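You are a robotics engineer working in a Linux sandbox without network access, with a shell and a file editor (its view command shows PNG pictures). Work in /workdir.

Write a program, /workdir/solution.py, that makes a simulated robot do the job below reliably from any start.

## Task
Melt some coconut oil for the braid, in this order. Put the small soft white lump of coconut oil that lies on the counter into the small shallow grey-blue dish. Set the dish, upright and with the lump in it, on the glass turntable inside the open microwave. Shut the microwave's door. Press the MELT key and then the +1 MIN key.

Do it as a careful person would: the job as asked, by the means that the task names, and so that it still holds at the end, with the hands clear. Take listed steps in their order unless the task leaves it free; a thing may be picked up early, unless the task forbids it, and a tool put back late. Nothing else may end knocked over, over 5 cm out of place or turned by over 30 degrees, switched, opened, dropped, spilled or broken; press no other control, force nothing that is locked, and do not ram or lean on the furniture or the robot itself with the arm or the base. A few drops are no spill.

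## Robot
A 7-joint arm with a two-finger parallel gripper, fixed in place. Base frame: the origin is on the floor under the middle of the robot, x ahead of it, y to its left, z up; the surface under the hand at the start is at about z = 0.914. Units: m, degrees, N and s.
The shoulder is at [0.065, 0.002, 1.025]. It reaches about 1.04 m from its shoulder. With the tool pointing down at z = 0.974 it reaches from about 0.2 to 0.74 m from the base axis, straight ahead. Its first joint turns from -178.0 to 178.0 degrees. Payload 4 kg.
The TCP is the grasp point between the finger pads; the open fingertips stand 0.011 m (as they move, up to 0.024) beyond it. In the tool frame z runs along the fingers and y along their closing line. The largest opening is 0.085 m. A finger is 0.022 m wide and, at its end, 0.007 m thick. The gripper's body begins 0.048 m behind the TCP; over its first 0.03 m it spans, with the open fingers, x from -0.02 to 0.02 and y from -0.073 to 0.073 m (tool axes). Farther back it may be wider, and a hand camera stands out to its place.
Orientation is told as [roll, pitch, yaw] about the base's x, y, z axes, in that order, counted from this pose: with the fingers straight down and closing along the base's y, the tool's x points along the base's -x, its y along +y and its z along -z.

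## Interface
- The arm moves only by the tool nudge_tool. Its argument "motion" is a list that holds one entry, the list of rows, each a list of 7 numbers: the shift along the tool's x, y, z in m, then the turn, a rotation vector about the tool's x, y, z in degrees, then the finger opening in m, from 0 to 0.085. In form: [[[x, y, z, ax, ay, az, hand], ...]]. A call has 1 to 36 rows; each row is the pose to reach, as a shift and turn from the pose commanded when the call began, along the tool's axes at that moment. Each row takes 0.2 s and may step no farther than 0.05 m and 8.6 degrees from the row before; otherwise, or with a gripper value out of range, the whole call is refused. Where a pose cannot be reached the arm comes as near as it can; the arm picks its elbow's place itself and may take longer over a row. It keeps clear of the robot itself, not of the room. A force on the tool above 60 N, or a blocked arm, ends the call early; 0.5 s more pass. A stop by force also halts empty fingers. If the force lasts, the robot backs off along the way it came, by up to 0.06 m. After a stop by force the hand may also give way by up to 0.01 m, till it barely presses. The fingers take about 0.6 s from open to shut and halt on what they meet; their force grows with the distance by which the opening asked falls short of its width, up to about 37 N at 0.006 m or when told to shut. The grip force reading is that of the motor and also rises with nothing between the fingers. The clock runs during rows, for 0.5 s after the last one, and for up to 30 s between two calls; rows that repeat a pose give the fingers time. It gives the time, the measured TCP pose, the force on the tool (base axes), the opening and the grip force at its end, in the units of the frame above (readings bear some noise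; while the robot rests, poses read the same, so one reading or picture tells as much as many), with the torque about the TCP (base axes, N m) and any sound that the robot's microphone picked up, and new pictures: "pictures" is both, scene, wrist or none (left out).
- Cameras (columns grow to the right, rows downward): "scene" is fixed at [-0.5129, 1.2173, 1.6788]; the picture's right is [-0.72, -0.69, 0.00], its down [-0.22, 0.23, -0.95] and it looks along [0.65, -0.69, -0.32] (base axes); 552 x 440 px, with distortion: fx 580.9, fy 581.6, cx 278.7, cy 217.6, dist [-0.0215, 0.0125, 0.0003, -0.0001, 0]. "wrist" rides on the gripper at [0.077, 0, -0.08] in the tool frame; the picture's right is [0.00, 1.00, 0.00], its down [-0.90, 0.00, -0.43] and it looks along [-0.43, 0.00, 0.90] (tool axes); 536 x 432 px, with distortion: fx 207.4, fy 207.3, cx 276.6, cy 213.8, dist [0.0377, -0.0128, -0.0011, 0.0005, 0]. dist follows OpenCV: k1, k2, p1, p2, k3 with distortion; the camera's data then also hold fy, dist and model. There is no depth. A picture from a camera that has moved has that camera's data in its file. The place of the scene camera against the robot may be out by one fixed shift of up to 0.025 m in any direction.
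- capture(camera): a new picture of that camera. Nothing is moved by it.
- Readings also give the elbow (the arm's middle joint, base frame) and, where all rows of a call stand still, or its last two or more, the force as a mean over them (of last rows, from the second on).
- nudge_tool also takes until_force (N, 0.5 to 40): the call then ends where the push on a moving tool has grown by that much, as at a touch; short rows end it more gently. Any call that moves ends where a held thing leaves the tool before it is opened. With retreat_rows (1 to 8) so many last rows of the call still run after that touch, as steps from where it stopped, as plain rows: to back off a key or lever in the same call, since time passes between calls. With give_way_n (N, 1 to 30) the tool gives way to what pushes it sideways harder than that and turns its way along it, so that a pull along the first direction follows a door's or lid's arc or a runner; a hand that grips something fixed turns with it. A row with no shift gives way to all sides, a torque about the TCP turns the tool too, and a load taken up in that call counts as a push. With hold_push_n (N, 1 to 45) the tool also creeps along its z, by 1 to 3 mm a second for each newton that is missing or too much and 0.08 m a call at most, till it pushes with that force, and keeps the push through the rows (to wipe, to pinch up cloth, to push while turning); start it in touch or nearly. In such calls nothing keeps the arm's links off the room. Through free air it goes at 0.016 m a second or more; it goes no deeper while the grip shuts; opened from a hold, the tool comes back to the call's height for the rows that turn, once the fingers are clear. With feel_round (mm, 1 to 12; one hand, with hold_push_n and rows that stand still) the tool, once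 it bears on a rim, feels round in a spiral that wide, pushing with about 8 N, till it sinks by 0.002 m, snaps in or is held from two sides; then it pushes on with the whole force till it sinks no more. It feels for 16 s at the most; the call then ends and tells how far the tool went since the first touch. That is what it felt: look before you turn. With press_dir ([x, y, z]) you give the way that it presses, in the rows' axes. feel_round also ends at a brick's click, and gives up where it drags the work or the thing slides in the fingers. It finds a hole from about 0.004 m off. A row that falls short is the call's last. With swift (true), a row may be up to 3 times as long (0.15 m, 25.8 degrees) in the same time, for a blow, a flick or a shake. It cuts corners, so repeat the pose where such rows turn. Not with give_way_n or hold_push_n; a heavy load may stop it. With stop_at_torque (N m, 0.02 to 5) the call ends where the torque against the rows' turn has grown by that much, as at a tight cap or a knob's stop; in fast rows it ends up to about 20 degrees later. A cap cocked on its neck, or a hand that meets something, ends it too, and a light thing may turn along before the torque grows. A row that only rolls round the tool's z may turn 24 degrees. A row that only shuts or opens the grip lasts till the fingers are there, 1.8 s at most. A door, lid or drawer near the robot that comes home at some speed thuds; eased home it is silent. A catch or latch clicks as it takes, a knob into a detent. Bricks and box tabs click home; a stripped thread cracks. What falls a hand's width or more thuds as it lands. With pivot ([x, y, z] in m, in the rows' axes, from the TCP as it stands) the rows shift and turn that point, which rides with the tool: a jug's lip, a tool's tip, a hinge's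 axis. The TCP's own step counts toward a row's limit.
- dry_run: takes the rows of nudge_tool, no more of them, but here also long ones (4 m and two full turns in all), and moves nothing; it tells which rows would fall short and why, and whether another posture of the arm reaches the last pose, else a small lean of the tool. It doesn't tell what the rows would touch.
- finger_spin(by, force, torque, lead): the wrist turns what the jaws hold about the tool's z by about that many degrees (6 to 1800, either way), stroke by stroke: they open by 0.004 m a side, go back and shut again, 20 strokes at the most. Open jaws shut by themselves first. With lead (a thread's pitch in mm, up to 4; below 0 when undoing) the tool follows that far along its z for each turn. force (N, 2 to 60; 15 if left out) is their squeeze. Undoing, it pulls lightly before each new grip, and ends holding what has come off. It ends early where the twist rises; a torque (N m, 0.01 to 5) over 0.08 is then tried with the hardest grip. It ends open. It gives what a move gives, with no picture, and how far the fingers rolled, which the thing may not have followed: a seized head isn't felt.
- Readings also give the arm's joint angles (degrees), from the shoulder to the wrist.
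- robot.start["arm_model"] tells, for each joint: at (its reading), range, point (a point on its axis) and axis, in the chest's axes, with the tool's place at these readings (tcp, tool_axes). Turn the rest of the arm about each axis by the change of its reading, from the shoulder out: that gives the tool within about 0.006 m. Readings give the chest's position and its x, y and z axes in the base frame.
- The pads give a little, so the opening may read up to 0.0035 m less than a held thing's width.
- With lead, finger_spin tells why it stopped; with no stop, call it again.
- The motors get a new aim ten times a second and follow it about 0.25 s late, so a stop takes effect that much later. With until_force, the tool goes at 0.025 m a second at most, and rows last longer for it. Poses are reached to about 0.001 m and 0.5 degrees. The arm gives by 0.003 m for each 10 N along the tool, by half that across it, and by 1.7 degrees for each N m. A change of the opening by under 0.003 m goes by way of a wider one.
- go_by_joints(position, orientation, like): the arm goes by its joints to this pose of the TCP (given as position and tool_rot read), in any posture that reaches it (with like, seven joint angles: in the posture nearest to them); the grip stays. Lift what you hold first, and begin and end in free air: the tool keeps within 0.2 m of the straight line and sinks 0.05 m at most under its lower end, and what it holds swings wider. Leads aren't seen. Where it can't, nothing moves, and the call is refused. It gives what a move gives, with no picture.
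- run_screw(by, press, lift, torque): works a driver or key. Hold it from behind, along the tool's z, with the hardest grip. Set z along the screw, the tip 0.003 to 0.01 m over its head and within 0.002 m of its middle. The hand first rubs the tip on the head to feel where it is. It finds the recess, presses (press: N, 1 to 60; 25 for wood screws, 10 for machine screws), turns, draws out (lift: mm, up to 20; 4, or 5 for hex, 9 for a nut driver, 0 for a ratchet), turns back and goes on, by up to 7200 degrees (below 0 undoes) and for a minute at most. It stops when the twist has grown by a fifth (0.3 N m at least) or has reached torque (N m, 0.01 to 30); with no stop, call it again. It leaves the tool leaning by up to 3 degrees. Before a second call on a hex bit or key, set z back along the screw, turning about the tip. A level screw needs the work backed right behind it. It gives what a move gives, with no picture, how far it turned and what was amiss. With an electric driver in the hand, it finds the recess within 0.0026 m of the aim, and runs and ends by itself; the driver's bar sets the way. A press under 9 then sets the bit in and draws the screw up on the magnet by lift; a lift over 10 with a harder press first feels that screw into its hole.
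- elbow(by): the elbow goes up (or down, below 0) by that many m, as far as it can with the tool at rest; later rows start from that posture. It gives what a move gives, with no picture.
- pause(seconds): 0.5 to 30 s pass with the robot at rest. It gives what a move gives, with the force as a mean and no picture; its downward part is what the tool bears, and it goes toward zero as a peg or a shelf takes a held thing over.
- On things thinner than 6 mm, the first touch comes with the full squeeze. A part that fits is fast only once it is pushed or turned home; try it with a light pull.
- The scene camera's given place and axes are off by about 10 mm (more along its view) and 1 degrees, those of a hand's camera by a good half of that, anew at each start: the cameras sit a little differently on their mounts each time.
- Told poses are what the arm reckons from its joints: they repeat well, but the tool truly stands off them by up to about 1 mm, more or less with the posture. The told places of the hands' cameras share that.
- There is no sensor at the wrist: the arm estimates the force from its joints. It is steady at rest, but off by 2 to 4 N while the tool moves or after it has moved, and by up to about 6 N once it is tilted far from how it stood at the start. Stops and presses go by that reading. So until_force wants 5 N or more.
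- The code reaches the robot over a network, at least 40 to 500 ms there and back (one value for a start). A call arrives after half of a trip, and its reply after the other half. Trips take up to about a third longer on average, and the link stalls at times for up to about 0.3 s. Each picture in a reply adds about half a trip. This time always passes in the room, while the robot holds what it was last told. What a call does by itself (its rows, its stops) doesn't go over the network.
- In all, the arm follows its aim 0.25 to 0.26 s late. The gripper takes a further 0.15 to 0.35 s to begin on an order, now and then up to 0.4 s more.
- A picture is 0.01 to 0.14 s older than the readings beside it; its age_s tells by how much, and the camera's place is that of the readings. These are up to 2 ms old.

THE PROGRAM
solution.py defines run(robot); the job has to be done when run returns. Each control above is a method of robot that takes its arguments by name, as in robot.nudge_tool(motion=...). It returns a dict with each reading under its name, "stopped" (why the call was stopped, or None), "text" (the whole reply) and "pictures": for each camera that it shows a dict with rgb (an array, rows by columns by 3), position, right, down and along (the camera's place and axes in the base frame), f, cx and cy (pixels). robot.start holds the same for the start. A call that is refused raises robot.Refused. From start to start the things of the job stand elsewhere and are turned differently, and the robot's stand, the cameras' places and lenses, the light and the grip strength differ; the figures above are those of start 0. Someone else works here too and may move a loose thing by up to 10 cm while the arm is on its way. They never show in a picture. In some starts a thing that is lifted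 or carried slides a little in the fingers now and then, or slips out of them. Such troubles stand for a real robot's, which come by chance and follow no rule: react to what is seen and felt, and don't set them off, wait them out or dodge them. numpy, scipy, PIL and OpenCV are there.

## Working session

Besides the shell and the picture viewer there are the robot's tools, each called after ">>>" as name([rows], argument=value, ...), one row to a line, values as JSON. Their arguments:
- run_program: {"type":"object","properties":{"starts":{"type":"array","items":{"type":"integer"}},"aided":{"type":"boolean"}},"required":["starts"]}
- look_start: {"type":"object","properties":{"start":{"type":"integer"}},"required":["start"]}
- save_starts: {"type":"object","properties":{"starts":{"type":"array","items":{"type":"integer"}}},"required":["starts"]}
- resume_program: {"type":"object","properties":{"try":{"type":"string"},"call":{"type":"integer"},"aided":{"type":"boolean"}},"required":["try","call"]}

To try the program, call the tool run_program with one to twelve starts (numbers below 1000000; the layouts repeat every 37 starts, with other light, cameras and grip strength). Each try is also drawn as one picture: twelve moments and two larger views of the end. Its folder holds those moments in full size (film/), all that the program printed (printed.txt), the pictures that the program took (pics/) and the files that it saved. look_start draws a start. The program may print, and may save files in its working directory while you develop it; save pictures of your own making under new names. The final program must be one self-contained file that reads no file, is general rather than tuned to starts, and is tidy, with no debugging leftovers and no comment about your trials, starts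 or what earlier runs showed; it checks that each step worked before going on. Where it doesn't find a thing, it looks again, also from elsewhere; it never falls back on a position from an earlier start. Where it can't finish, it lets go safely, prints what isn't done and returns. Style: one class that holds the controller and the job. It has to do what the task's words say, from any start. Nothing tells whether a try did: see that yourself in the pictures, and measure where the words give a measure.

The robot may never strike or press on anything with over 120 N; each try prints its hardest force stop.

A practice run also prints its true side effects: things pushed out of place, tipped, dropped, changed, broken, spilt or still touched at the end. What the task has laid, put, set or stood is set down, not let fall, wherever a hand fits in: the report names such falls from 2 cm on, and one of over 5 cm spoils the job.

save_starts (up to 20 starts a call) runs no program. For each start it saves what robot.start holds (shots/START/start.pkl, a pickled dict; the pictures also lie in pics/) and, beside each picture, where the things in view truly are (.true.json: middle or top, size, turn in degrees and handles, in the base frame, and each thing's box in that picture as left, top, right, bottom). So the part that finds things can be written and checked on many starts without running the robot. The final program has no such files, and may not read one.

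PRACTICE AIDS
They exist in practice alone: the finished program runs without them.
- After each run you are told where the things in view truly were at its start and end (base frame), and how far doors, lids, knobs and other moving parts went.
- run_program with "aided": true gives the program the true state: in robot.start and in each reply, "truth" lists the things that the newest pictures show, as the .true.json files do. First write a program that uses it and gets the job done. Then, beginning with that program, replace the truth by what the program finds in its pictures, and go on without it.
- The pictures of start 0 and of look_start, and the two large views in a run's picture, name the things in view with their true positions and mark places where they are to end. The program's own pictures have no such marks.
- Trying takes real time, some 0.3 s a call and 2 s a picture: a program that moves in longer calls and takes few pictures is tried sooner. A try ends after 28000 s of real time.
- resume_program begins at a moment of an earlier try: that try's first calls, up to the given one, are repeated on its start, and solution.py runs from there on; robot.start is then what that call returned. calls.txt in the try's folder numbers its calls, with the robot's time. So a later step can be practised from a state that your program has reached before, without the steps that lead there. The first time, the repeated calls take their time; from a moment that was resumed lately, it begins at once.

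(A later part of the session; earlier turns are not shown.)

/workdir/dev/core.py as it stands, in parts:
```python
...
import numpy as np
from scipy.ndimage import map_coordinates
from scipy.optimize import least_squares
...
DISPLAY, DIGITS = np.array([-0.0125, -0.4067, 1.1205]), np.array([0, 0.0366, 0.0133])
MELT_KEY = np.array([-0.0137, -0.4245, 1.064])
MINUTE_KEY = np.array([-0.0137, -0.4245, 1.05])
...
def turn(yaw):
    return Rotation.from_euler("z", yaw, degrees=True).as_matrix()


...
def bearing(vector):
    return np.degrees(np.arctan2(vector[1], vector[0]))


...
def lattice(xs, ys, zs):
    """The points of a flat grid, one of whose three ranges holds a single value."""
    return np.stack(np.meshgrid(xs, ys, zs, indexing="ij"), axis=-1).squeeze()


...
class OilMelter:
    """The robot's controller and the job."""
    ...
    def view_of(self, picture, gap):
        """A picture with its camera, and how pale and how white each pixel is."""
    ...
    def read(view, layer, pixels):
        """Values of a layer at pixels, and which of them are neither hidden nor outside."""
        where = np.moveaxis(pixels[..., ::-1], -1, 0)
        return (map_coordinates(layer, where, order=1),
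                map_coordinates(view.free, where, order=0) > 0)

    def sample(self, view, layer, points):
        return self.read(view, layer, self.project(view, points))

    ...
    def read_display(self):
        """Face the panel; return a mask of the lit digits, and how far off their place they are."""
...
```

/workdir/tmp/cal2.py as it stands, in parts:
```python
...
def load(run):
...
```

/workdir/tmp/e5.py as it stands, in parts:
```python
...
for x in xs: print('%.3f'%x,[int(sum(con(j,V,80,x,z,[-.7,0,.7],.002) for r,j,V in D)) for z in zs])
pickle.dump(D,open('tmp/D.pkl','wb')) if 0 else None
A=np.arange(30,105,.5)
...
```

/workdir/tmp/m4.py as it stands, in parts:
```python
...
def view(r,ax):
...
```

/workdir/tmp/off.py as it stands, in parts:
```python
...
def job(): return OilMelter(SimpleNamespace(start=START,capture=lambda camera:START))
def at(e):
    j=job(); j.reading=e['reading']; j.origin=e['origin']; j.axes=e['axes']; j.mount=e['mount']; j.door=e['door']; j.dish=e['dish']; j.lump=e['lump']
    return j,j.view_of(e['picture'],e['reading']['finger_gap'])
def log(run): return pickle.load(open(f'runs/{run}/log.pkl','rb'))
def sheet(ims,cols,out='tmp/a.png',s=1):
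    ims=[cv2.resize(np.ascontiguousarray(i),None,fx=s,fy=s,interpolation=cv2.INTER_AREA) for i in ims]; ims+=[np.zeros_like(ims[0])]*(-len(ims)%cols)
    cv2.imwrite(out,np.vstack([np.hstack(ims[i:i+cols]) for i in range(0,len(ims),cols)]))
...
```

```bash
cd /workdir && sed -n 520,1044p dev/core.py
```

```text
            lines, seen = self.sample(view, white, middle + radii[:, None] * spokes[:, None])
            drops = (lines[:, :-6] - lines[:, 6:]) * (seen[:, :-6] & seen[:, 6:])
            near = np.abs(radii[3:-3] - circle[2]) < slack
            visible = seen[:, np.abs(radii - circle[2]) < 0.003].all(axis=1)
            sharp = visible & ((drops * near).max(axis=1) > 1.0)
            if sharp.sum() < fewest:
                return None
            edge = middle + (radii[3:-3][(drops * near).argmax(axis=1)][:, None] * spokes)[sharp]
            fit = least_squares(misfit, circle, loss="cauchy", f_scale=0.001)
            circle = fit.x
        on_circle = (np.abs(fit.fun[:-1]) < 0.0015).sum()
        inside, seen = self.sample(view, view.pale, middle + 0.034 * spokes)
        if on_circle < max(fewest, 0.65 * visible.sum()) or np.median(inside[seen]) < 0.35:
            return None
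        return SimpleNamespace(place=np.array([*circle[:2], centre[2] - DISH_HEIGHT]),
                               radius=circle[2], share=on_circle / len(spokes))

    def dishes(self, view, around, spread):
        """Pale round rims of the dish's size and height near a place, the best first."""
        steps = np.arange(-spread - 0.05, spread + 0.05, 0.002)
        grid = around + DISH_HEIGHT * UP + lattice(steps, steps, [0])
        pale, seen = self.sample(view, view.pale, grid)
        distance = 0.002 * np.hypot(*np.mgrid[-25:26, -25:26])

        def ring_mean(radius):
            ring = (np.abs(distance - radius) < 0.002).astype(np.float32)
            count = cv2.filter2D(seen.astype(np.float32), -1, ring)
            return cv2.filter2D(pale * seen, -1, ring) / np.maximum(count, 0.3 * ring.sum())

        score = ring_mean(DISH_RADIUS - 0.004) - ring_mean(DISH_RADIUS + 0.005)
        found = []
        for _ in range(6):
            row, column = np.unravel_index(score.argmax(), score.shape)
            if score[row, column] < 0.12:
                break
            cv2.circle(score, (int(column), int(row)), 12, 0, -1)
            dish = self.rim_fit(view, grid[row, column])
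            if dish and abs(dish.radius - DISH_RADIUS) < 0.003:
                found.append(dish)
        return sorted(found, key=lambda dish: abs(dish.radius - DISH_RADIUS) / 0.006 - dish.share)

    def lumps(self, view, around, spread):
        """Small, sharply outlined white blocks with bare counter round them, the best first."""
        rim = (DISH_RADIUS + 0.002) * np.array([level(angle) for angle in range(0, 360, 10)])
        dish = self.project(view, self.dish + np.r_[rim + DISH_HEIGHT * UP, rim / 2])
        if (dish != -100).all():
            cv2.fillConvexPoly(view.free, cv2.convexHull(dish.astype(np.int32)), 0)
        found = []
        for threshold in (0.22, 0.35, 0.5):
            mask = (view.pale > threshold).astype(np.uint8) * view.free
            for contour in cv2.findContours(mask, cv2.RETR_LIST, cv2.CHAIN_APPROX_NONE)[0]:
                if not 12 < len(contour) < 500:
                    continue
                outline = self.at_height(view, contour, COUNTER + 0.6 * LUMP_HEIGHT)
                flat = (outline[:, :2] - around[:2]).astype(np.float32)
                middle, sides, angle = cv2.minAreaRect(flat)
                if (np.hypot(*middle) > spread or not 0.012 < min(sides) < 0.04
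                        or not 0.018 < max(sides) < 0.052
                        or cv2.contourArea(flat) < 0.68 * sides[0] * sides[1]):
                    continue
                centre = np.array([*(around[:2] + middle), outline[0, 2]])
                outward = (outline - centre) / np.linalg.norm(outline - centre, axis=1)[:, None]
                inner = np.median(self.sample(view, view.pale, outline - 0.005 * outward)[0])
                outer, seen = self.sample(view, view.pale, outline + 0.005 * outward)
                if seen.mean() < 0.6:
                    continue
                contrast = inner - np.percentile(outer[seen], 80)
                if contrast > 0.22:
                    blur = abs(threshold - (inner + np.median(outer[seen])) / 2)
                    found.append(SimpleNamespace(
                        place=np.array([*centre[:2], COUNTER]), width=min(sides), length=max(sides),
                        heading=angle + 90 * (sides[1] > sides[0]), score=contrast - blur))
        return sorted(found, key=lambda lump: -lump.score)

    def lump_in_dish(self, view):
        """Where, from the dish's middle, three sides of a bright block show in it; or None."""
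        steps = np.arange(-0.045, 0.0451, 0.001)
        grid = lattice(steps, steps, [0])
        radius, shade = np.linalg.norm(grid, axis=-1), np.log(view.white + 20)
        top = self.dish + (DISH_FLOOR + LUMP_HEIGHT) * UP
        best, place = 0.05, None
        for angle in range(0, 180, 10):
            offsets = grid @ turn(angle).T
            patch = self.sample(view, shade, top + offsets)[0]
            rises = [cv2.blur((slope - cv2.blur(slope, (9, 9))) * (radius < 0.037), along)
                     for slope, along in zip(np.gradient(patch), ((13, 1), (1, 13)))]
            for halves in combinations(np.rint(LUMP_SIZE / 0.002).astype(int), 2):
                sides = [np.roll(cv2.dilate(sign * rises[axis], np.ones((4, 4))),
                                 sign * halves[axis], axis) for axis in (0, 1) for sign in (1, -1)]
                score = np.sort(sides, axis=0)[1] * (radius < 0.026)
                if score.max() > best:
                    best, place = score.max(), offsets.reshape(-1, 3)[score.argmax()]
        return place

    def close_pose(self, place):
        """A pose that puts the camera straight above a place on the counter."""
        outward, lens = bearing(place - self.shoulder), place + 0.2 * UP
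        tools = [self.overhead(lens - 0.08 * UP - self.lens[0] * level(outward + swing),
                               outward + swing) for swing in (0, -25, 25, -50, 50)]
        return self.roomiest([(lens - tool @ self.lens, tool) for tool in tools])

    def search(self, finder, hint):
        """Look for a thing at hint, then all over the counter; return it as seen from close by."""
        def confirm(place):
            for _ in range(3):
                pose = self.close_pose(place)
                if ((turn(self.door) @ place)[0] < 0 or place[0] > 0
                        or self.clearance(*pose) < 0.008
                        or self.posture(*pose, WRIST_DOWN)[1] > 0.73):
                    return None
                self.move(pose)
                view = self.look()
                found = finder(view, place, 0.13)
                if not found:
                    return None
                moved, place = np.linalg.norm(found[0].place - place), found[0].place
                if moved < 0.025:
                    found[0].view = view
                    return found[0]
            return None

        self.bend_wrist(WRIST_DOWN)
        self.opening = OPEN
        thing = None if hint is None else confirm(hint)
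        for x, y, ahead in ((-0.4, -0.47, 0.14), (-0.58, -0.45, 0.14), (-0.25, -0.45, 0.14),
                            (-0.35, -0.52, 0.02), (-0.5, -0.38, 0.2)):
            target = np.array([x, y + ahead, COUNTER])
            pose = self.view_pose(np.array([x, y, 1.32]), target)
            if thing or self.ease(*pose, WRIST_DOWN) < 0:
                continue
            self.move(self.lifted(), pose)
            tried = []
            for candidate in finder(self.look(), target, 0.42):
                if not thing and all(np.linalg.norm(candidate.place - old) > 0.03 for old in tried):
                    tried.append(candidate.place)
                    thing = confirm(candidate.place)
        return thing

    # ---------------------------------------------------------------- the lump

    def pale_at_pads(self, view):
        """For the left and the right pad, which share of the space before it is white."""
        gap = self.reading["finger_gap"]
        points = np.array([[(x, side * (gap / 2 - y), finger_reach(gap) - 0.004)
                            for x, y in product((-0.013, -0.011, -0.009), (0.004, 0.006, 0.008))]
                           for side in (-1, 1)])
        pale = self.sample(view, view.pale, self.position + points @ self.tool.T)[0]
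        return (pale > 0.3).mean(axis=1)

    def lump_poses(self, place, headings):
        """Poses in which the fingers hold the top of the lump while its foot is at place."""
        tools = [self.overhead(place + 0.06 * UP, heading) for heading in headings]
        return [(place + self.overhang * UP - finger_reach(self.opening) * tool[:, 2], tool)
                for tool in tools]

    def pick_lump(self, lump):
        """Take the lump by its top with a light squeeze and lift it higher than the dish's rim."""
        def room(grip):
            finger = (grip[1] / 2 + 0.015) * level(grip[0] + 90)
            return min(0.014, *(np.linalg.norm(lump.place + side * finger - self.dish) - DISH_RADIUS
                                for side in (-1, 1)))

        heading, width = max((lump.heading, lump.width), (lump.heading + 90, lump.length), key=room)
        outward = bearing(lump.place - self.shoulder)
        ahead = outward + wrap(heading - outward, 180)
        self.overhang = max(LUMP_HEIGHT, LUMP_SIZE.prod() / (lump.width * lump.length)) - LUMP_GRIP
        self.opening = width
        grasp, tool = self.roomiest(
            self.lump_poses(lump.place, [ahead, outward + wrap(ahead + 180 - outward)]))
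        self.opening = width + 0.02
        self.move((grasp + 0.035 * UP, tool))
        if not self.lumps(self.look(), lump.place, 0.006):
            return False
        for squeeze in (0.0022, 0.004, 0.0058):
            if self.glide([(grasp, tool)], step=0.008, until_force=6):
                return False
            self.settle(grasp, tool)
            self.fingers(width - squeeze)
            if self.reading["grip_force"] > 0.7:
                self.rest_height = grasp[2]
                slipped = self.glide([(grasp + LUMP_LIFT * UP, tool)], step=0.012)
                return not slipped and self.pale_at_pads(self.look()).min() > 0.5
            self.fingers(width + 0.008)
            grasp, self.overhang = grasp - 0.0015 * UP, self.overhang - 0.0015
        return False

    def dish_below(self):
        """Carry the lump low to above the dish, wherever that is now; return the laying pose."""
        for _ in range(4):
            position, tool = self.roomiest(self.lump_poses(self.dish, (100, 75, 125, 50, 25)))
            if self.glide([(position + LUMP_LIFT * UP, tool)], step=0.025):
                return None
            found = self.dishes(self.look(), self.dish, 0.12)
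            if found and found[0].share > 0.3:
                shift = found[0].place - self.dish
                if np.linalg.norm(shift) < 0.005:
                    return position + shift, tool
            outward = bearing(self.dish - self.shoulder)
            for side in (0, 0.08, -0.08):
                if not found:
                    spot = self.dish - 0.13 * level(outward) + side * level(outward + 90)
                    if self.glide([(spot + 0.07 * UP, aim(outward, 50))], step=0.025):
                        return None
                    found = self.dishes(self.look(), self.dish, 0.2)
            if not found:
                break
            self.dish = found[0].place
        position, tool = self.roomiest(self.lump_poses(self.lump, (100, 55, 145)))
        self.glide([(position + LUMP_LIFT * UP, tool)], step=0.025)
        return None

    def lay_lump(self):
        """Lay the lump on the dish's floor, a little away from the wall that will be pinched."""
        for _ in range(3):
            pose = self.dish_below()
            if pose is None:
                return False
            spot, tool = pose[0] + [0, 0.005, DISH_FLOOR + 0.001], pose[1]
            above = spot + (LUMP_LIFT - DISH_FLOOR) * UP
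            stopped = self.glide([(above, tool), (spot, tool)], step=0.008, until_force=6)
            if not stopped or self.position[2] < spot[2] + 0.012:
                self.release_lump()
                return True
            self.glide([(above, tool)], step=0.012)
        return False

    def release_lump(self):
        """Leave the lump in the dish; if it clings to a pad, wipe it off on the rim."""
        self.rest_height = None
        self.fingers(self.opening + 0.008)
        self.opening += 0.007
        start, tool = self.position, self.tool
        back = -0.025 * level(bearing(tool[:, 0]))
        self.move((start + 0.004 * UP, tool))
        for _ in range(3):
            self.move((start + 0.028 * UP, tool), (start + 0.042 * UP + back, tool), step=0.012)
            view = self.look()
            pale = self.pale_at_pads(view)
            if pale.max() < 0.7 or self.lump_in_dish(view) is not None:
                return
            sideways = tool[:, 1] * (1 if pale[1] > pale[0] else -1)
            pad = sideways * self.opening / 2 + finger_reach(self.opening) * tool[:, 2]
            rim = self.dish + (DISH_HEIGHT + 0.002 + 0.011 * abs(tool[2, 0])) * UP
            self.move(*[(rim + part * level(bearing(sideways)) - pad, tool)
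                        for part in (self.opening / 2, DISH_RADIUS)], step=0.005)

    def fill_dish(self):
        """Bring the lump into the dish; return once it is seen there."""
        for _ in range(9):
            dish = self.search(self.dishes, self.dish)
            if dish is None:
                raise RuntimeError("the dish was not found upright on the counter")
            self.dish = dish.place
            inside = self.lump_in_dish(dish.view)
            if inside is not None:
                self.crowded = [bearing(inside)] if np.linalg.norm(inside) > 0.012 else []
                return
            lump = self.search(self.lumps, self.lump)
            if lump is None:
                raise RuntimeError("the lump was not found")
            self.lump = lump.place
            if not (self.pick_lump(lump) and self.lay_lump()):
                self.lump = np.array([*self.position[:2], COUNTER])
                self.let_go()
                self.move((self.position + 0.05 * UP, self.tool), step=0.015)
        raise RuntimeError("the lump could not be brought into the dish")

    # ---------------------------------------------------------------- the dish

    @staticmethod
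    def pinch(foot, heading):
        """The pose in which the pads lie along the right-hand wall of a dish standing at foot."""
        slope, pitch = np.radians([WALL_SLOPE, PINCH_PITCH])
        along, down = np.array([1.0, 0, 0]), np.array([0, np.cos(slope), -np.sin(slope)])
        dip = np.arcsin(np.sin(pitch) / np.sin(slope))
        z = np.cos(dip) * along + np.sin(dip) * down
        x = np.sin(dip) * along - np.cos(dip) * down
        corner = ([0, 0.002 - DISH_RADIUS, DISH_HEIGHT] + PINCH_DEPTH * down
                  + PINCH_DEPTH / np.tan(2 * dip) * along)
        swing = turn(heading - bearing(z))
        return (foot + swing @ (corner - TIP_EDGE[2] * z + TIP_EDGE[0] * x),
                swing @ np.column_stack([x, np.cross(z, x), z]))

    def plan_setting(self):
        """The place on the turntable, and the heading, that leave the arm and hand most room."""
        def merit(plan):
            foot, heading = plan
            pose = self.pinch(foot + 0.012 * UP, heading)
            return (2 * min(self.ease(*pose, WRIST_UP), 6)
                    + min(self.clearance(*pose), 0.012) / 0.0005
                    - np.linalg.norm(foot - TURNTABLE) / 0.005 - abs(heading - 10) / 20)

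        feet = TURNTABLE + lattice(np.arange(-0.06, 0.001, 0.01), (-0.015, -0.01, -0.005, 0), [0])
        return max(product(feet.reshape(-1, 3), range(10, 31, 3)), key=merit)

    def plan_pinch(self, porch, last):
        """The heading from which the dish is best taken and carried to the porch."""
        def merit(heading):
            poses = [self.pinch(self.dish + part * (porch - self.dish),
                                heading + part * (last - heading)) for part in (0, 0.25, 0.5, 0.75)]
            poses.append(self.hover(*poses[0]))
            ease = min(self.ease(*pose, WRIST_UP) for pose in poses)
            return (min(22, ease) + 2 * min(12, ease)
                    + min(0.03, *(self.clearance(*pose) for pose in poses)) / 0.001
                    - sum(max(0, 50 - abs(wrap(heading - 90 - side))) for side in self.crowded) / 3
                    - abs(heading - 25) / 8)

        return max(np.arange(-45, min(65, bearing(self.dish - self.shoulder)), 5), key=merit)

    @staticmethod
    def hover(position, tool, distance=0.045):
        return position + distance * (0.9 * UP - 0.4 * tool[:, 2]), tool

    def pinch_wall(self, grasp, tool):
        """Come down astride the dish's wall and shut the fingers; tell whether they hold it."""
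        if not self.glide([(grasp, tool)], step=0.006, until_force=8):
            self.settle(grasp, tool)
            self.fingers(0)
            if 0.004 < self.reading["finger_gap"] < 0.011:
                self.rest_height = grasp[2]
                return True
            self.fingers(PINCH_OPENING)
        self.move(self.hover(grasp, tool, 0.028), step=0.012)
        return False

    def take_dish(self, porch, last):
        """Pinch the dish's wall where it stands now; return the heading, or None."""
        self.opening = PINCH_OPENING
        self.bend_wrist(WRIST_UP)
        for _ in range(4):
            heading = self.plan_pinch(porch, last)
            grasp, tool = self.pinch(self.dish, heading)
            self.move((grasp + 0.05 * UP - 0.06 * level(heading), tool))
            found = self.dishes(self.look(), self.dish, 0.15)
            if not found:
                return None
            moved, self.dish = np.linalg.norm(found[0].place - self.dish), found[0].place
            if moved > 0.01:
                continue
            grasp, tool = self.pinch(self.dish, heading)
            self.move(self.hover(grasp, tool, 0.028), step=0.02)
            still = self.rim_fit(self.look(), self.dish + DISH_HEIGHT * UP, fewest=10)
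            if still is None or np.linalg.norm(still.place - self.dish) > 0.007:
                continue
            if self.pinch_wall(grasp, tool):
                return heading
            self.crowded.append(heading - 90)
        return None

    def carry(self, *way):
        """Carry the dish's foot through places; tell whether it kept its seat in the fingers."""
        gap = self.reading["finger_gap"]
        stopped = self.glide([self.pinch(foot, heading) for foot, heading in way], step=0.02)
        return not stopped and abs(self.reading["finger_gap"] - gap) < 0.0012

    def dish_inside(self):
        """Back out of the cavity; return where the dish stands upright in it, or None."""
        tool = self.tool
        raised = self.position + 0.021 * UP - 0.02 * tool[:, 2] * [1, 1, 0]
        self.move((raised, tool), (raised - [0.05, 0, 0], tool), step=0.012)
        self.move((np.array([min(-0.05, self.position[0]), *raised[1:]]), tool), step=0.02)
        lens = np.array([-0.13, -0.21, 1.11])
        self.move(self.view_pose(lens, TURNTABLE - [0.05, 0, 0]))
        view = self.look()
        feet = lattice(np.arange(0.03, 0.27, 0.002), np.arange(-0.3, -0.05, 0.002),
                       [TURNTABLE[2]]).reshape(-1, 3)
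        front = np.array([level(bearing(lens - TURNTABLE) + angle) for angle in range(-70, 71, 10)])
        red = np.log(view.rgb[..., 0] + 20)
        inside, wall, below = (
            self.sample(view, red, feet[:, None] + radius * front + height * UP)[0]
            for radius, height in ((0.036, 0.03), (0.039, 0.022), (0.04, 0)))
        darker = np.clip(np.minimum(inside, below) - wall, -1, 1).mean(axis=1)
        return feet[darker.argmax()] if darker.max() > 0.25 else None

    def load_dish(self):
        """Take the dish to the turntable; tell whether it is then seen standing on it."""
        goal, last = self.plan_setting()
        porch = np.array([-0.07, goal[1], COUNTER])
        heading = self.take_dish(porch, last)
        if heading is None:
            return False
        low, high = 0.015 * UP, goal + 0.012 * UP
        clear = np.array([min(self.dish[0], porch[0]), *self.dish[1:]])
        if not (self.carry((self.dish + low, heading))
                and self.carry((clear + low, heading), (porch + low, last))):
            foot = self.position - self.pinch(np.zeros(3), bearing(self.tool[:, 2]))[0]
            self.dish = np.array([*foot[:2], COUNTER])
            self.let_go()
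            self.move(self.hover(self.position, self.tool), step=0.01)
            return False
        self.dish = porch
        self.carry(*[(np.array([x, goal[1], high[2] - drop]), last)
                     for x, drop in ((-0.055, 0.025), (-0.02, 0.009), (0.01, 0), (goal[0], 0))])
        for _ in range(3):
            self.let_go(self.pinch(goal - 0.002 * UP, last)[0][2])
            foot = self.dish_inside()
            if foot is None or np.linalg.norm(foot - TURNTABLE) < 0.068:
                return foot is not None
            grasp, tool = self.pinch(foot, last)
            above = self.hover(grasp, tool, 0.028)[0]
            self.move((np.array([-0.05, *above[1:]]), tool), (above, tool), step=0.02)
            if self.pinch_wall(grasp, tool):
                self.carry((foot + 0.012 * UP, last), (high, last))
        raise RuntimeError("the dish is in the microwave but not well on the turntable")

    # ------------------------------------------------------ the door and the keys

    @staticmethod
    def door_pose(angle, heading, pitch, gap=0.0):
        """The pose in which the shut fingers touch the outside of the door near its free edge."""
        outward, along = -turn(-angle)[:, 0], -turn(-angle)[:, 1]
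        corner = DOOR_WIDTH * along + (DOOR_OUTSIDE + gap) * outward + 1.12 * UP
        slant = heading + angle - 90
        if slant > 0:
            tip = corner + 0.022 * level(heading)
        else:
            tip = corner - (0.022 + 0.02 * min(1, -slant / 60)) * along
        tool = aim(heading, pitch)
        return tip - tool @ (TIP_EDGE + [0, 0.007, 0]), tool

    def lamp_lit(self):
        """Whether the cavity's warm light shows through the door's window."""
        view = self.look()
        window = lattice([-DOOR_OUTSIDE], np.linspace(-0.24, -0.1, 15), np.linspace(1.02, 1.1, 9))
        return np.median(self.sample(view, view.rgb[..., 0] - view.rgb[..., 2], window)[0]) > 30

    def shut_door(self):
        """Hook the door's free edge, swing it round and ease it into its latch."""
        def sweep(plan, angles, gap=0.0):
            first, last, pitch = plan
            return [self.door_pose(angle, last + (first - last) * angle / self.door, pitch, gap)
                    for angle in angles]

        def merit(plan):
            poses = sweep(plan, np.linspace(self.door, 0, 9))
            return (min(20, *(self.ease(*pose, WRIST_UP) for pose in poses))
                    - (np.abs(np.subtract(plan, [115 - self.door, 15, 15])) / [4, 5, 5]).sum())

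        plan = max(product(np.arange(100, 135, 5) - self.door, (-5, 5, 15, 25), (5, 15, 25)),
                   key=merit)
        hook, tool = sweep(plan, [self.door], 0.024)[0]
        behind = hook - 0.06 * tool[:, 2]
        self.opening = 0.0
        self.move((behind + 0.13 * turn(-self.door)[:, 0] + 0.02 * UP, tool), (behind, tool))
        self.move((hook, tool), step=0.015)
        self.move(*sweep(plan, np.linspace(self.door, 8, 37)), step=0.018)
        for force in (15, 25, 35):
            self.glide(sweep(plan, [5, 2.5, 0]) + sweep(plan, [0], -0.0004 * force - 0.004),
                       step=0.003, until_force=force)
            clicked = self.clicked
            self.move(*sweep(plan, [0], 0.07), step=0.02)
            if clicked or not self.lamp_lit():
                return
        raise RuntimeError("the door did not latch")

    def read_display(self):
        """Face the panel; return a mask of the lit digits, and how far off their place they are."""
        self.move((DISPLAY + [-0.07, -0.005, -0.065], aim(0, 10)))
        view = self.look()
        grid = lattice([0], np.arange(-0.032, 0.032, 0.00025), np.arange(-0.017, 0.017, 0.00025))
        red, green = (self.sample(view, view.rgb[..., hue], DISPLAY + grid)[0] for hue in (0, 1))
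        lit = (green > (np.percentile(green, 97) + np.median(green)) / 2) & (green > red)
        if lit.mean() < 0.03:
            raise RuntimeError("the display was not found")
        low, high = np.percentile(grid[lit], [2, 98], axis=0)
        return lit, (low + high) / 2 * (np.abs(high - low - DIGITS).max() < 0.003)

    def press(self, key):
        """Feel the panel's depth at the display, then tap the key till it clicks or shows.

        The tap goes in and out in one stroke, so that the finger cannot tremble on the key.
        """
        def over(point, *depths):
            return [(point + offset + [depth, 0, 0] - tool @ TIP_EDGE, tool) for depth in depths]

        before, offset = self.read_display()
        tool = aim(0, 30)
        for force in (7, 10, 13):
            self.move(*over(DISPLAY, -0.02, -0.01), step=0.02)
            self.glide(over(DISPLAY, 0.012), step=0.002, until_force=force)
            spot = np.array([(self.position + tool @ TIP_EDGE)[0], *key[1:]])
            self.move(*over(DISPLAY, -0.02), *over(spot, -0.02, TAP[0]), step=0.02)
            self.settle(*over(spot, TAP[0])[0])
            self.send(over(spot, *TAP[1:]))
            clicked = self.clicked
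            changed = (before != self.read_display()[0]).astype(np.uint8)
            if clicked or cv2.erode(changed, np.ones((5, 5), np.uint8)).sum() > 30:
                return
        raise RuntimeError("the key did not answer")

    # ----------------------------------------------------------------- the job

    def prepare(self):
        self.unfold()
        self.find_microwave()
        self.fill_dish()

    def set_dish_in(self):
        """Load the dish; after a slip or a miss, see to the lump again and start afresh."""
        for _ in range(7):
            if self.load_dish():
                return
            self.fill_dish()
        raise RuntimeError("the dish could not be brought into the microwave")

    def run(self):
        """Do the steps in their order; where one fails, let go and tell what is left."""
        steps = [("put the lump into the dish", self.prepare),
                 ("set the dish with the lump on the turntable", self.set_dish_in),
                 ("shut the door", self.shut_door),
                 ("press MELT", lambda: self.press(MELT_KEY)),
                 ("press +1 MIN", lambda: self.press(MINUTE_KEY))]
        try:
            while steps:
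                steps[0][1]()
                steps.pop(0)
        except (RuntimeError, ValueError, cv2.error, self.robot.Refused) as trouble:
            print(f"Stopped: {trouble}. Not done: {'; '.join(name for name, _ in steps)}.")
            if self.rest_height is not None:
                self.let_go()
        self.glide([(self.position + 0.025 * UP - 0.07 * self.tool[:, 2], self.tool)], step=0.02)


def run(robot):
    OilMelter(robot).run()
```

```bash
cd /workdir && cat dev/wrap.py && cat tmp/disp.py && cat tmp/probe_redo.py && cat tmp/ends.py && ls runs
```

```text
# ---- development wrapper
import pickle, sys, time, traceback
np.set_printoptions(suppress=True, precision=4, linewidth=200)
class Dev(OilMelter):
    def __init__(s, robot):
        s.log=[]; s.truth={}; s.lines=[]; s.low=9; s.tf=None
        super().__init__(robot); s.keep(robot.start)
    def say(s,*a): s.lines.append(f"{s.reading['clock']:6.1f} "+' '.join(str(x) for x in a))
    def keep(s,rep):
        for t in rep.get('truth') or []: s.truth[t['name']]=t
        if s.tf is None and 'microwave door' in s.truth:
            d=s.truth['microwave door']; P=np.array(d['pivot']); yaw=wrap(round((bearing(np.array(d['centre'])-P)-190.3)/45)*45); s.tf=(P,yaw)
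    def true(s,n):
        t=s.truth.get(n)
        return None if t is None else s.axes.T@(np.array(t['centre'])-s.origin)
    def look(s):
        rep=s.robot.capture(camera='wrist'); s.keep(rep)
        who='/'.join(f.name for f in traceback.extract_stack()[-4:-1])
        s.log.append(dict(who=who,picture=rep['pictures']['wrist'],reading={k:v for k,v in s.reading.items() if k not in('pictures','truth')},origin=s.origin,axes=s.axes,mount=np.array(s.mount),door=s.door,truth=rep.get('truth'),dish=s.dish,lump=s.lump))
        s.say('LOOK',len(s.log)-1,who,*([] if not s.truth else ['dish',s.true('melting dish'),s.truth.get('melting dish',{}).get('tilt'),'lump',s.true('coconut oil lump')]))
        return s.view_of(rep['pictures']['wrist'],s.reading['finger_gap'])
    def send(s,poses,**o):
        st=super().send(poses,**o); r=s.reading
        who=[f.name for f in traceback.extract_stack()[:-1] if f.name not in('glide','move','run','traced')][-1]
        s.say('  ',who,len(poses),s.position,'e%.1f'%(1000*np.linalg.norm(s.position-poses[-1][0])),'J',[round(j) for j in r['joint angles']],'el%.2f'%r['elbow'][2],'F',r['wrist_force'],'g',r['finger_gap'],r['grip_force'],r.get('heard',''),(st or '')[:70])
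        return st
def trace(name):
    f=getattr(OilMelter,name)
    def show(v):
        if isinstance(v,SimpleNamespace): return {k:show(x) for k,x in vars(v).items() if k!='view'}
        if isinstance(v,(list,tuple)): return [show(x) for x in v[:3]]
        if isinstance(v,np.ndarray) and v.ndim==2 and v.shape[1]==3 and len(v)!=3: return (len(v),v.mean(0) if len(v) else 0)
        if isinstance(v,np.ndarray) and v.size>9: return '.'
        if isinstance(v,(float,np.floating)): return round(float(v),4)
        return v
    def traced(s,*a,**k):
        t=time.process_time(); r=f(s,*a,**k); extra=''
        if name=='fit_microwave':
            extra=f'mount {s.mount*[1e3,1e3,1e3,57.3,57.3,57.3]}'
            if s.tf: extra+=f' err {1000*turn(-s.tf[1])@(s.origin+s.axes@MELT_KEY-s.tf[0]-turn(s.tf[1])@MELT_KEY)} yaw {wrap(bearing(s.axes[:,0])-s.tf[1]):.2f}'
        s.say(name,'->',str(show(r)).replace('array',''),extra,'(%.1fs)'%(time.process_time()-t)); return r
    setattr(Dev,name,traced)
for n in ('by_joints spot_microwave fit_microwave door_angle dishes lumps pale_at_pads pinch_wall pick_lump lay_lump plan_setting plan_pinch take_dish carry load_dish read_display lamp_lit dish_inside lump_in_dish').split():
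    if hasattr(OilMelter,n): trace(n)
def run(robot):
    d=Dev(robot)
    try: d.run()
    except Exception: d.say(traceback.format_exc()); print('EXC',traceback.format_exc()[-400:])
    finally:
        open('trace.txt','w').write('\n'.join(d.lines)+'\n'); pickle.dump(d.log,open('log.pkl','wb'))
from cal10 import *
R=[]
for run in T:
    L,E,j0,_,P,yaw=load(run); t=T[run]; j,views,ok=calibrate(E)
    D=[e for e in L if 'read_display' in e['who']]; out=[]
    k=1000*(j.axes.T@(j.origin+j.axes@MELT_KEY-P-turn(yaw)@MELT_KEY+tcp_err(D[0],t['off'])))
    for e in (D[0],D[2]):
        view=j.view_of(e['picture'],0)
        pts=lattice([0],np.arange(-.032,.032,.00025),np.arange(-.017,.017,.00025))
        red,green=(j.sample(view,view.rgb[...,c],DISPLAY+pts)[0] for c in (0,1))
        lit=(green>(np.percentile(green,97)+np.median(green))/2)&(green>red)
        b=np.percentile(pts[lit],[2,98],axis=0); out.append(1000*b.mean(0)[1:]); size=1000*(b[1]-b[0])[1:]
    R.append(np.r_[out[0]+k[1:],out[1]+k[1:]]); print(run,k.round(1),out[0].round(1),out[1].round(1),size.round(1),lit.mean().round(2))
R=np.array(R); print(R.mean(0),R.std(0),np.abs(R-R.mean(0)).max(0))

def run(robot):
    c = OilMelter(robot)
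    c.opening = 0.0
    c.axes = turn(-90)
    c.origin = np.array([0.4025, -0.498, 1.064]) - c.axes @ MELT_KEY
    read = c.read_display
    c.read_display = lambda: (read()[0], np.zeros(3))
    c.press(MELT_KEY)
    c.press(MINUTE_KEY)
# for each try: cavity crop and the four display crops
import sys,glob,os,json
from off import *
rows=[]
for d in sorted(glob.glob(f'runs/{sys.argv[1]}*'),key=lambda s:int(s.split('start')[1])):
    fs=sorted(glob.glob(d+'/pics/*_wrist.png'))
    ims=[cv2.imread(f) for f in fs[-7:]]
    cav=max(ims[:-4],key=lambda im:im[60:220,180:380].mean())
    tile=np.zeros((250,330,3),np.uint8)
    tile[:190]=cv2.resize(cav[150:245,195:360],(330,190),interpolation=cv2.INTER_CUBIC)
    for i,im in enumerate(ims[-4:]): tile[190:,82*i:82*i+82]=cv2.resize(im[40:150,200:350],(82,60),interpolation=cv2.INTER_AREA)
    cv2.putText(tile,d.split('start')[1],(3,18),0,.6,(255,0,0),2); rows.append(tile)
sheet(rows,4,'tmp/b.png')
003_start10
004_start13
004_start24
005_start17
006_start17
007_start17
008_start17
009_start0
009_start10
009_start2
010_start0
011_start0
012_start0
013_start11
013_start12
013_start13
013_start2
013_start27
013_start3
013_start35
013_start7
014_start12
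015_start0
015_start1
015_start3
016_start35
017_start27
018_start27
019_start11
019_start12
019_start16
019_start21
019_start27
019_start30
019_start32
019_start35
019_start4
019_start5
019_start8
019_start9
020_start38
020_start39
020_start40
020_start50
020_start51
021_start106
021_start114
021_start115
021_start118
021_start119
021_start120
021_start122
021_start123
022_start200
022_start201
022_start202
022_start203
022_start204
022_start205
022_start206
022_start207
022_start208
022_start209
022_start210
022_start211
023_start202
023_start206
024_start119
024_start206
024_start30
024_start300
024_start301
024_start302
025_start421
025_start422
025_start425
025_start426
025_start427
025_start429
025_start430
025_start432
025_start433
025_start435
025_start436
025_start438
026_start436
027_start436
028_start436
029_start436
030_start436
031_start436
032_start436
033_start436
034_start206
034_start30
034_start421
034_start425
034_start426
034_start436
035_start518
035_start519
035_start520
035_start524
035_start528
035_start531
035_start545
035_start548
035_start551
035_start552
035_start553
035_start554
036_start552
037_start552
038_start206
038_start425
038_start426
038_start436
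038_start520
038_start528
038_start531
038_start545
038_start552
038_start553
039_start552
```

```bash
cd /workdir && cat tmp/off.py | head -40 && ls runs/035_start552 runs/035_start552/pics | tail -30 && cat runs/035_start552/pics/$(ls runs/035_start552/pics | grep wrist.json | tail -1) | head -c 900; ls runs/*/log.pkl | wc -l
```

```text
import sys,pickle,json; sys.path.insert(0,'dev'); sys.path.insert(0,'tmp')
import numpy as np,cv2
from types import SimpleNamespace
import core; from core import *
np.set_printoptions(suppress=True, precision=4, linewidth=200)
START=pickle.load(open('shots/0/start.pkl','rb'))
def job(): return OilMelter(SimpleNamespace(start=START,capture=lambda camera:START))
def at(e):
    j=job(); j.reading=e['reading']; j.origin=e['origin']; j.axes=e['axes']; j.mount=e['mount']; j.door=e['door']; j.dish=e['dish']; j.lump=e['lump']
    return j,j.view_of(e['picture'],e['reading']['finger_gap'])
def log(run): return pickle.load(open(f'runs/{run}/log.pkl','rb'))
def sheet(ims,cols,out='tmp/a.png',s=1):
    ims=[cv2.resize(np.ascontiguousarray(i),None,fx=s,fy=s,interpolation=cv2.INTER_AREA) for i in ims]; ims+=[np.zeros_like(ims[0])]*(-len(ims)%cols)
    cv2.imwrite(out,np.vstack([np.hstack(ims[i:i+cols]) for i in range(0,len(ims),cols)]))
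def tag(im,t):
    im=np.ascontiguousarray(im[...,::-1]).astype(np.uint8); cv2.putText(im,str(t),(3,18),0,.6,(255,255,0),2); return im
def true(j,e,n):
    t=[t for t in e['truth'] or [] if t['name']==n]
    return j.axes.T@(np.array(t[0]['centre'])-j.origin) if t else None
024_wrist.json
024_wrist.png
026_wrist.json
026_wrist.png
029_wrist.json
029_wrist.png
034_wrist.json
034_wrist.png
036_wrist.json
036_wrist.png
038_wrist.json
038_wrist.png
045_wrist.json
045_wrist.png
047_wrist.json
047_wrist.png
053_wrist.json
053_wrist.png
055_wrist.json
055_wrist.png
070_wrist.json
070_wrist.png
080_wrist.json
080_wrist.png
087_wrist.json
087_wrist.png
090_wrist.json
090_wrist.png
097_wrist.json
097_wrist.png
{"position": [0.4139, -0.3641, 1.1454], "right": [-1.0, -0.0042, -0.0013], "down": [-0.0013, 0.5812, -0.8138], "along": [0.0042, -0.8138, -0.5812], "f": 207.4, "cx": 276.6, "cy": 213.8, "fy": 207.3, "dist": [0.0377, -0.0128, -0.0011, 0.0005, 0], "model": "radial", "age_s": 0.029}63
```

```bash
cd /workdir && cat > tmp/g1.py <<'EOF'
# collect lit masks of the display from all tries
import glob,os
from off import *
grid = lattice([0], np.arange(-0.032, 0.032, 0.00025), np.arange(-0.017, 0.017, 0.00025))
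def layers(j,view):
    return [j.sample(view, view.rgb[..., h], DISPLAY + grid)[0] for h in (0,1)]
D=[]
for d in sorted(glob.glob('runs/*')):
    run=os.path.basename(d)
    if int(run[:3])<13: continue
    if os.path.exists(d+'/log.pkl'):
        try: L=log(run)
        except Exception: continue
        E=[e for e in L if isinstance(e,dict) and 'read_display' in e.get('who','')]
        for i,e in enumerate(E):
            j,v=at(e); D.append((run,i,len(E),'log',*layers(j,v)))
    elif int(run[:3]) in (22,25,35,39):
        fs=sorted(glob.glob(d+'/pics/*_wrist.png'))[-4:]
        for i,f in enumerate(fs):
            p=json.load(open(f[:-3]+'json')); p['rgb']=cv2.imread(f)[...,::-1]
            j=job(); v=j.view_of(p,0.0)
            tool=v.axes@j.lens_axes.T; tcp=v.position-tool@j.lens
            j.axes=turn(bearing(tool[:,2])); j.origin=tcp-j.axes@(DISPLAY+[-.07,-.005,-.065])
            D.append((run,i,4,'raw',*layers(j,v)))
pickle.dump(D,open('tmp/D.pkl','wb')); print(len(D), sum(1 for x in D if x[1]==x[2]-1))
ims=[]
for run,i,n,k,r,g in D:
    if i==n-1:
        lit=(g>(np.percentile(g,97)+np.median(g))/2)&(g>r)
        im=np.repeat((lit.T[::-1,::-1]*255).astype(np.uint8)[...,None],3,2).copy()
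        cv2.putText(im,run.replace('_start',' '),(3,20),0,.7,(0,255,255),2); ims.append(im)
sheet(ims,10,s=.55)
EOF
python3 tmp/g1.py
```

```text
306 78
```

View /workdir/tmp/a.png

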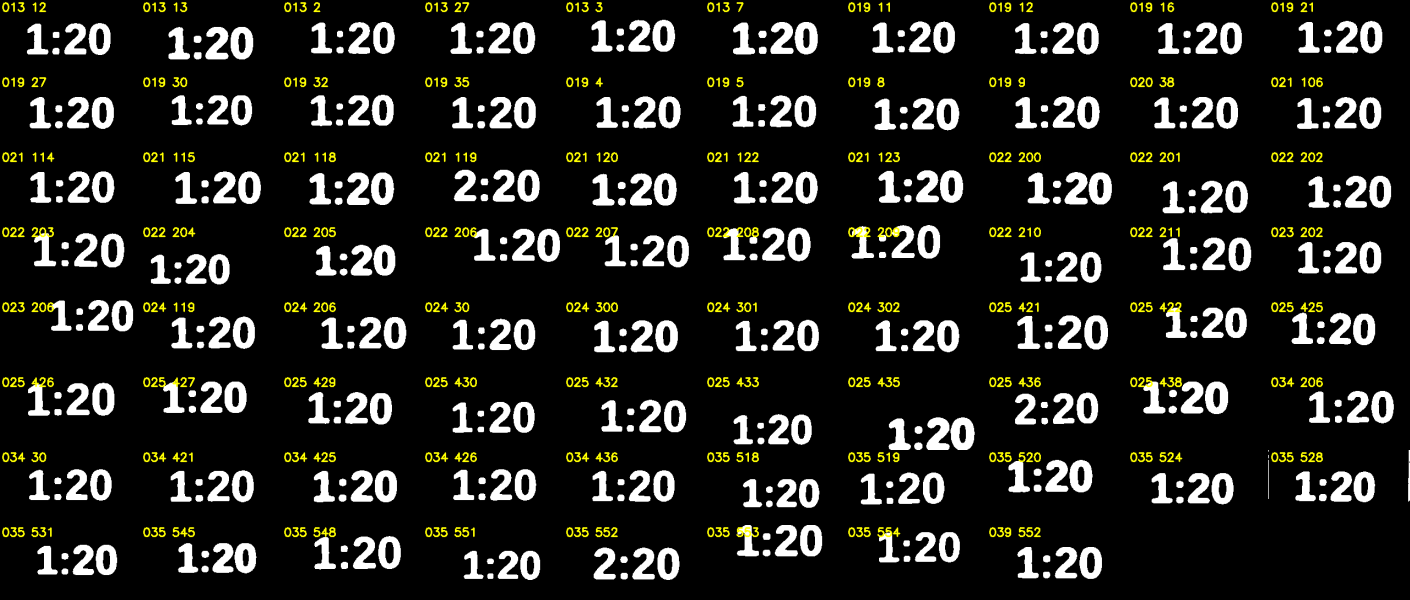

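```bash
cd /workdir && cat > tmp/g2.py <<'EOF'
from off import *
from scipy.ndimage import label, find_objects
D=pickle.load(open('tmp/D.pkl','rb'))
def glyphs(lit):
    G=[lit[b] for b in find_objects(label(lit)[0])]
    return [g for g in G if g.sum()>500][::-1]
def stem(g):
    n=len(g); return g[n//3:-(n//3)].mean(axis=1).max()
def stem2(g):
    n=len(g); return g[n//2-2:n//2+3].mean(axis=1).max()
def stem3(g):
    return g[len(g)//2].mean()
F={}
for run,i,n,k,r,g in D:
    lit=(g>(np.percentile(g,97)+np.median(g))/2)&(g>r)
    G=glyphs(lit)
    if i==n-1:
        lead='2L' if run in('021_start119','025_start436','035_start552') else '1'
        if len(G)!=3: print(run,len(G),[x.shape for x in G]); continue
        for name,x in zip((lead,'2','0'),G): F.setdefault(name,[]).append((stem(x),stem2(x),stem3(x),x.sum()/G[-1].sum(),x.sum(),*x.shape))
for k,v in F.items():
    v=np.array(v); print(k,len(v),'\n min',v.min(0),'\n max',v.max(0))
EOF
python3 tmp/g2.py
```

```text
1 75 
 min [  0.9825   0.9825   0.9825   0.7063 886.      35.      51.    ] 
 max [   1.       1.       1.       0.769 1290.      42.      60.   ]
2 78 
 min [   0.6613    0.5789    0.5645    0.8743 1085.       37.       51.    ] 
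 max [   0.8889    0.8214    0.7966    0.9477 1610.       43.       62.    ]
0 78 
 min [   0.4839    0.3387    0.3158    1.     1235.       36.       52.    ] 
 max [   0.9831    0.5       0.4576    1.     1801.       44.       62.    ]
2L 3 
 min [   0.7759    0.6724    0.6207    0.8836 1259.       38.       56.    ] 
 max [   0.8246    0.7018    0.6429    0.9117 1364.       41.       58.    ]
```

```bash
cd /workdir && python3 - <<'EOF'
s=open('dev/core.py').read()
s=s.replace("from scipy.ndimage import map_coordinates","from scipy.ndimage import find_objects, label, map_coordinates")
old='''    def press(self, key):
        """Feel the panel's depth at the display, then tap the key till it clicks or shows.

        The tap goes in and out in one stroke, so that the finger cannot tremble on the key.
        """
'''
new='''    @staticmethod
    def leads_with_one(lit):
        """Whether the first digit is a 1, the only one whose middle is lit from top to bottom."""
        digits = [lit[box] for box in find_objects(label(lit)[0]) if lit[box].sum() > 500]
        return bool(digits) and digits[-1][len(digits[-1]) // 2].mean() > 0.9

    def press(self, key):
        """Feel the panel's depth, tap the key till it clicks or shows; return the lit digits.

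        The tap goes in and out in one stroke, so that the finger cannot tremble on the key.
        """
'''
assert old in s; s=s.replace(old,new)
old='''            clicked = self.clicked
            changed = (before != self.read_display()[0]).astype(np.uint8)
            if clicked or cv2.erode(changed, np.ones((5, 5), np.uint8)).sum() > 30:
                return
        raise RuntimeError("the key did not answer")
'''
new='''            clicked = self.clicked
            after = self.read_display()[0]
            changed = cv2.erode((before != after).astype(np.uint8), np.ones((5, 5), np.uint8))
            if clicked or changed.sum() > 30:
                return after
        raise RuntimeError("the key did not answer")

    def add_minute(self):
        """Press +1 MIN; should the key count twice, MELT sets the time back for another go."""
        for attempt in range(3):
            if attempt:
                self.press(MELT_KEY)
            if self.leads_with_one(self.press(MINUTE_KEY)):
                return
        raise RuntimeError("the display does not show one added minute")
'''
assert old in s; s=s.replace(old,new)
old='''("press +1 MIN", lambda: self.press(MINUTE_KEY))]'''
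assert old in s; s=s.replace(old,'''("press +1 MIN", self.add_minute)]''')
open('dev/core.py','w').write(s)
EOF
awk 'length>100' dev/core.py; cat > tmp/g3.py <<'EOF'
from off import *
D=pickle.load(open('tmp/D.pkl','rb'))
from collections import Counter
C=Counter()
for run,i,n,k,r,g in D:
    lit=(g>(np.percentile(g,97)+np.median(g))/2)&(g>r)
    one=bool(OilMelter.leads_with_one(lit)); C[(i==n-1,one)]+=1
    if (i==n-1)!=one: print(run,i,n,one)
print(C)
EOF
python3 tmp/g3.py; sed -n 70,100p runs/035_start552/calls.txt | cut -c1-150
```

```text
021_start119 3 4 False
025_start436 3 4 False
035_start552 3 4 False
Counter({(False, False): 228, (True, True): 75, (True, False): 3})
70 146.0 s capture
71 148.5 s nudge_tool
72 150.9 s nudge_tool
73 153.6 s nudge_tool
74 156.2 s nudge_tool
75 158.2 s nudge_tool
76 158.3 s capture
77 160.6 s nudge_tool
```

```bash
cd /workdir && cp dev/core.py solution.py && python3 -c "import solution"
```

```text
(no output)
```

>>> run_program(starts=[552])

```text
start 552: the program ran to its end; ended at 161 s after 77 calls; force stops 0; side effects: none; picture: runs/040_start552/film.png
truly, at the start (base frame, m): coconut oil lump middle [0.5, 0.05, 0.922]; melting dish middle [0.5, -0.062, 0.929], turned 180.0 degrees; microwave door middle [0.795, -0.336, 1.055], turned to 80.0 degrees (shut 0.0, open 100.0); melt key middle [0.403, -0.498, 1.064], slid to -0.0 (shut 0.0, open 0.002); one minute key middle [0.403, -0.498, 1.05], slid to -0.0 (shut 0.0, open 0.002); mug middle [0.73, 0.023, 0.961], turned -30.0 degrees
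truly, at the end (base frame, m): coconut oil lump middle [0.652, -0.64, 0.976]; melting dish middle [0.649, -0.637, 0.975], turned 164.0 degrees; microwave door middle [0.65, -0.511, 1.055], turned to -0.0 degrees (shut 0.0, open 100.0); melt key middle [0.403, -0.498, 1.064], slid to -0.0 (shut 0.0, open 0.002); one minute key middle [0.403, -0.498, 1.05], slid to -0.0 (shut 0.0, open 0.002); potato key middle [0.424, -0.498, 1.092], slid to -0.0 (shut 0.0, open 0.002); pizza key middle [0.403, -0.498, 1.092], slid to -0.0 (shut 0.0, open 0.002); plate key middle [0.424, -0.498, 1.078], slid to -0.0 (shut 0.0, open 0.002); veg key middle [0.403, -0.498, 1.078], slid to -0.0 (shut 0.0, open 0.002); popcorn key middle [0.445, -0.498, 1.092], slid to -0.0 (shut 0.0, open 0.002); soften key middle [0.424, -0.498, 1.064], slid to -0.0 (shut 0.0, open 0.002); drink key middle [0.445, -0.498, 1.078], slid to -0.0 (shut 0.0, open 0.002); reheat key middle [0.445, -0.498, 1.064], slid to -0.0 (shut 0.0, open 0.002); thirty second key middle [0.424, -0.498, 1.05], slid to -0.0 (shut 0.0, open 0.002); ten second key middle [0.445, -0.498, 1.05], slid to -0.0 (shut 0.0, open 0.002); two key middle [0.424, -0.498, 1.03], slid to -0.0 (shut 0.0, open 0.002)
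truly, parts that move: microwave door turns from 0 (shut) to 100 (open) degrees: 80 at the start, -0 to 80 on the way, -0 at the end; melt key slides from 0 (shut) to 2 (open) mm: -0 at the start, -0 to -0 on the way, -0 at the end; one minute key slides from 0 (shut) to 2 (open) mm: -0 at the start, -0 to -0 on the way, -0 at the end; pizza key slides from 0 (shut) to 2 (open) mm: -0 at the start, -0 to -0 on the way, -0 at the end; potato key slides from 0 (shut) to 2 (open) mm: -0 at the start, -0 to -0 on the way, -0 at the end; veg key slides from 0 (shut) to 2 (open) mm: -0 at the start, -0 to -0 on the way, -0 at the end; popcorn key slides from 0 (shut) to 2 (open) mm: -0 at the start, -0 to -0 on the way, -0 at the end; plate key slides from 0 (shut) to 2 (open) mm: -0 at the start, -0 to -0 on the way, -0 at the end
```

```bash
cd /workdir && cmp dev/core.py solution.py && cat runs/040_start552/printed.txt; python3 tmp/ends.py 040
```

```text
(no output)
```

View /workdir/tmp/b.png

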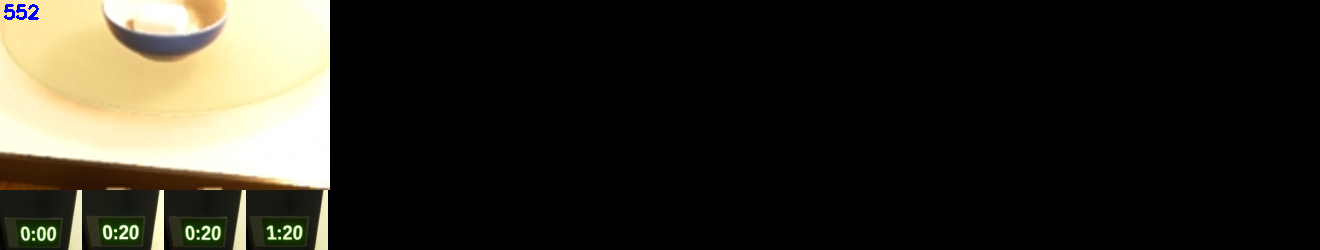

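```bash
cd /workdir && cat > tmp/probe_fix.py <<'EOF'

def run(robot):
    c = OilMelter(robot)
    c.opening = 0.0
    c.axes = turn(-90)
    c.origin = np.array([0.4025, -0.498, 1.064]) - c.axes @ MELT_KEY
    read, press, calls = c.read_display, c.press, []
    c.read_display = lambda: (read()[0], np.zeros(3))

    def first_is_done(key):
        calls.append("MELT" if key is MELT_KEY else "+1 MIN")
        return read()[0] if len(calls) == 1 else press(key)
    c.press = first_is_done
    c.add_minute()
    print(calls)
EOF
cat dev/core.py tmp/probe_fix.py > solution.py
```

```text
(no output)
```

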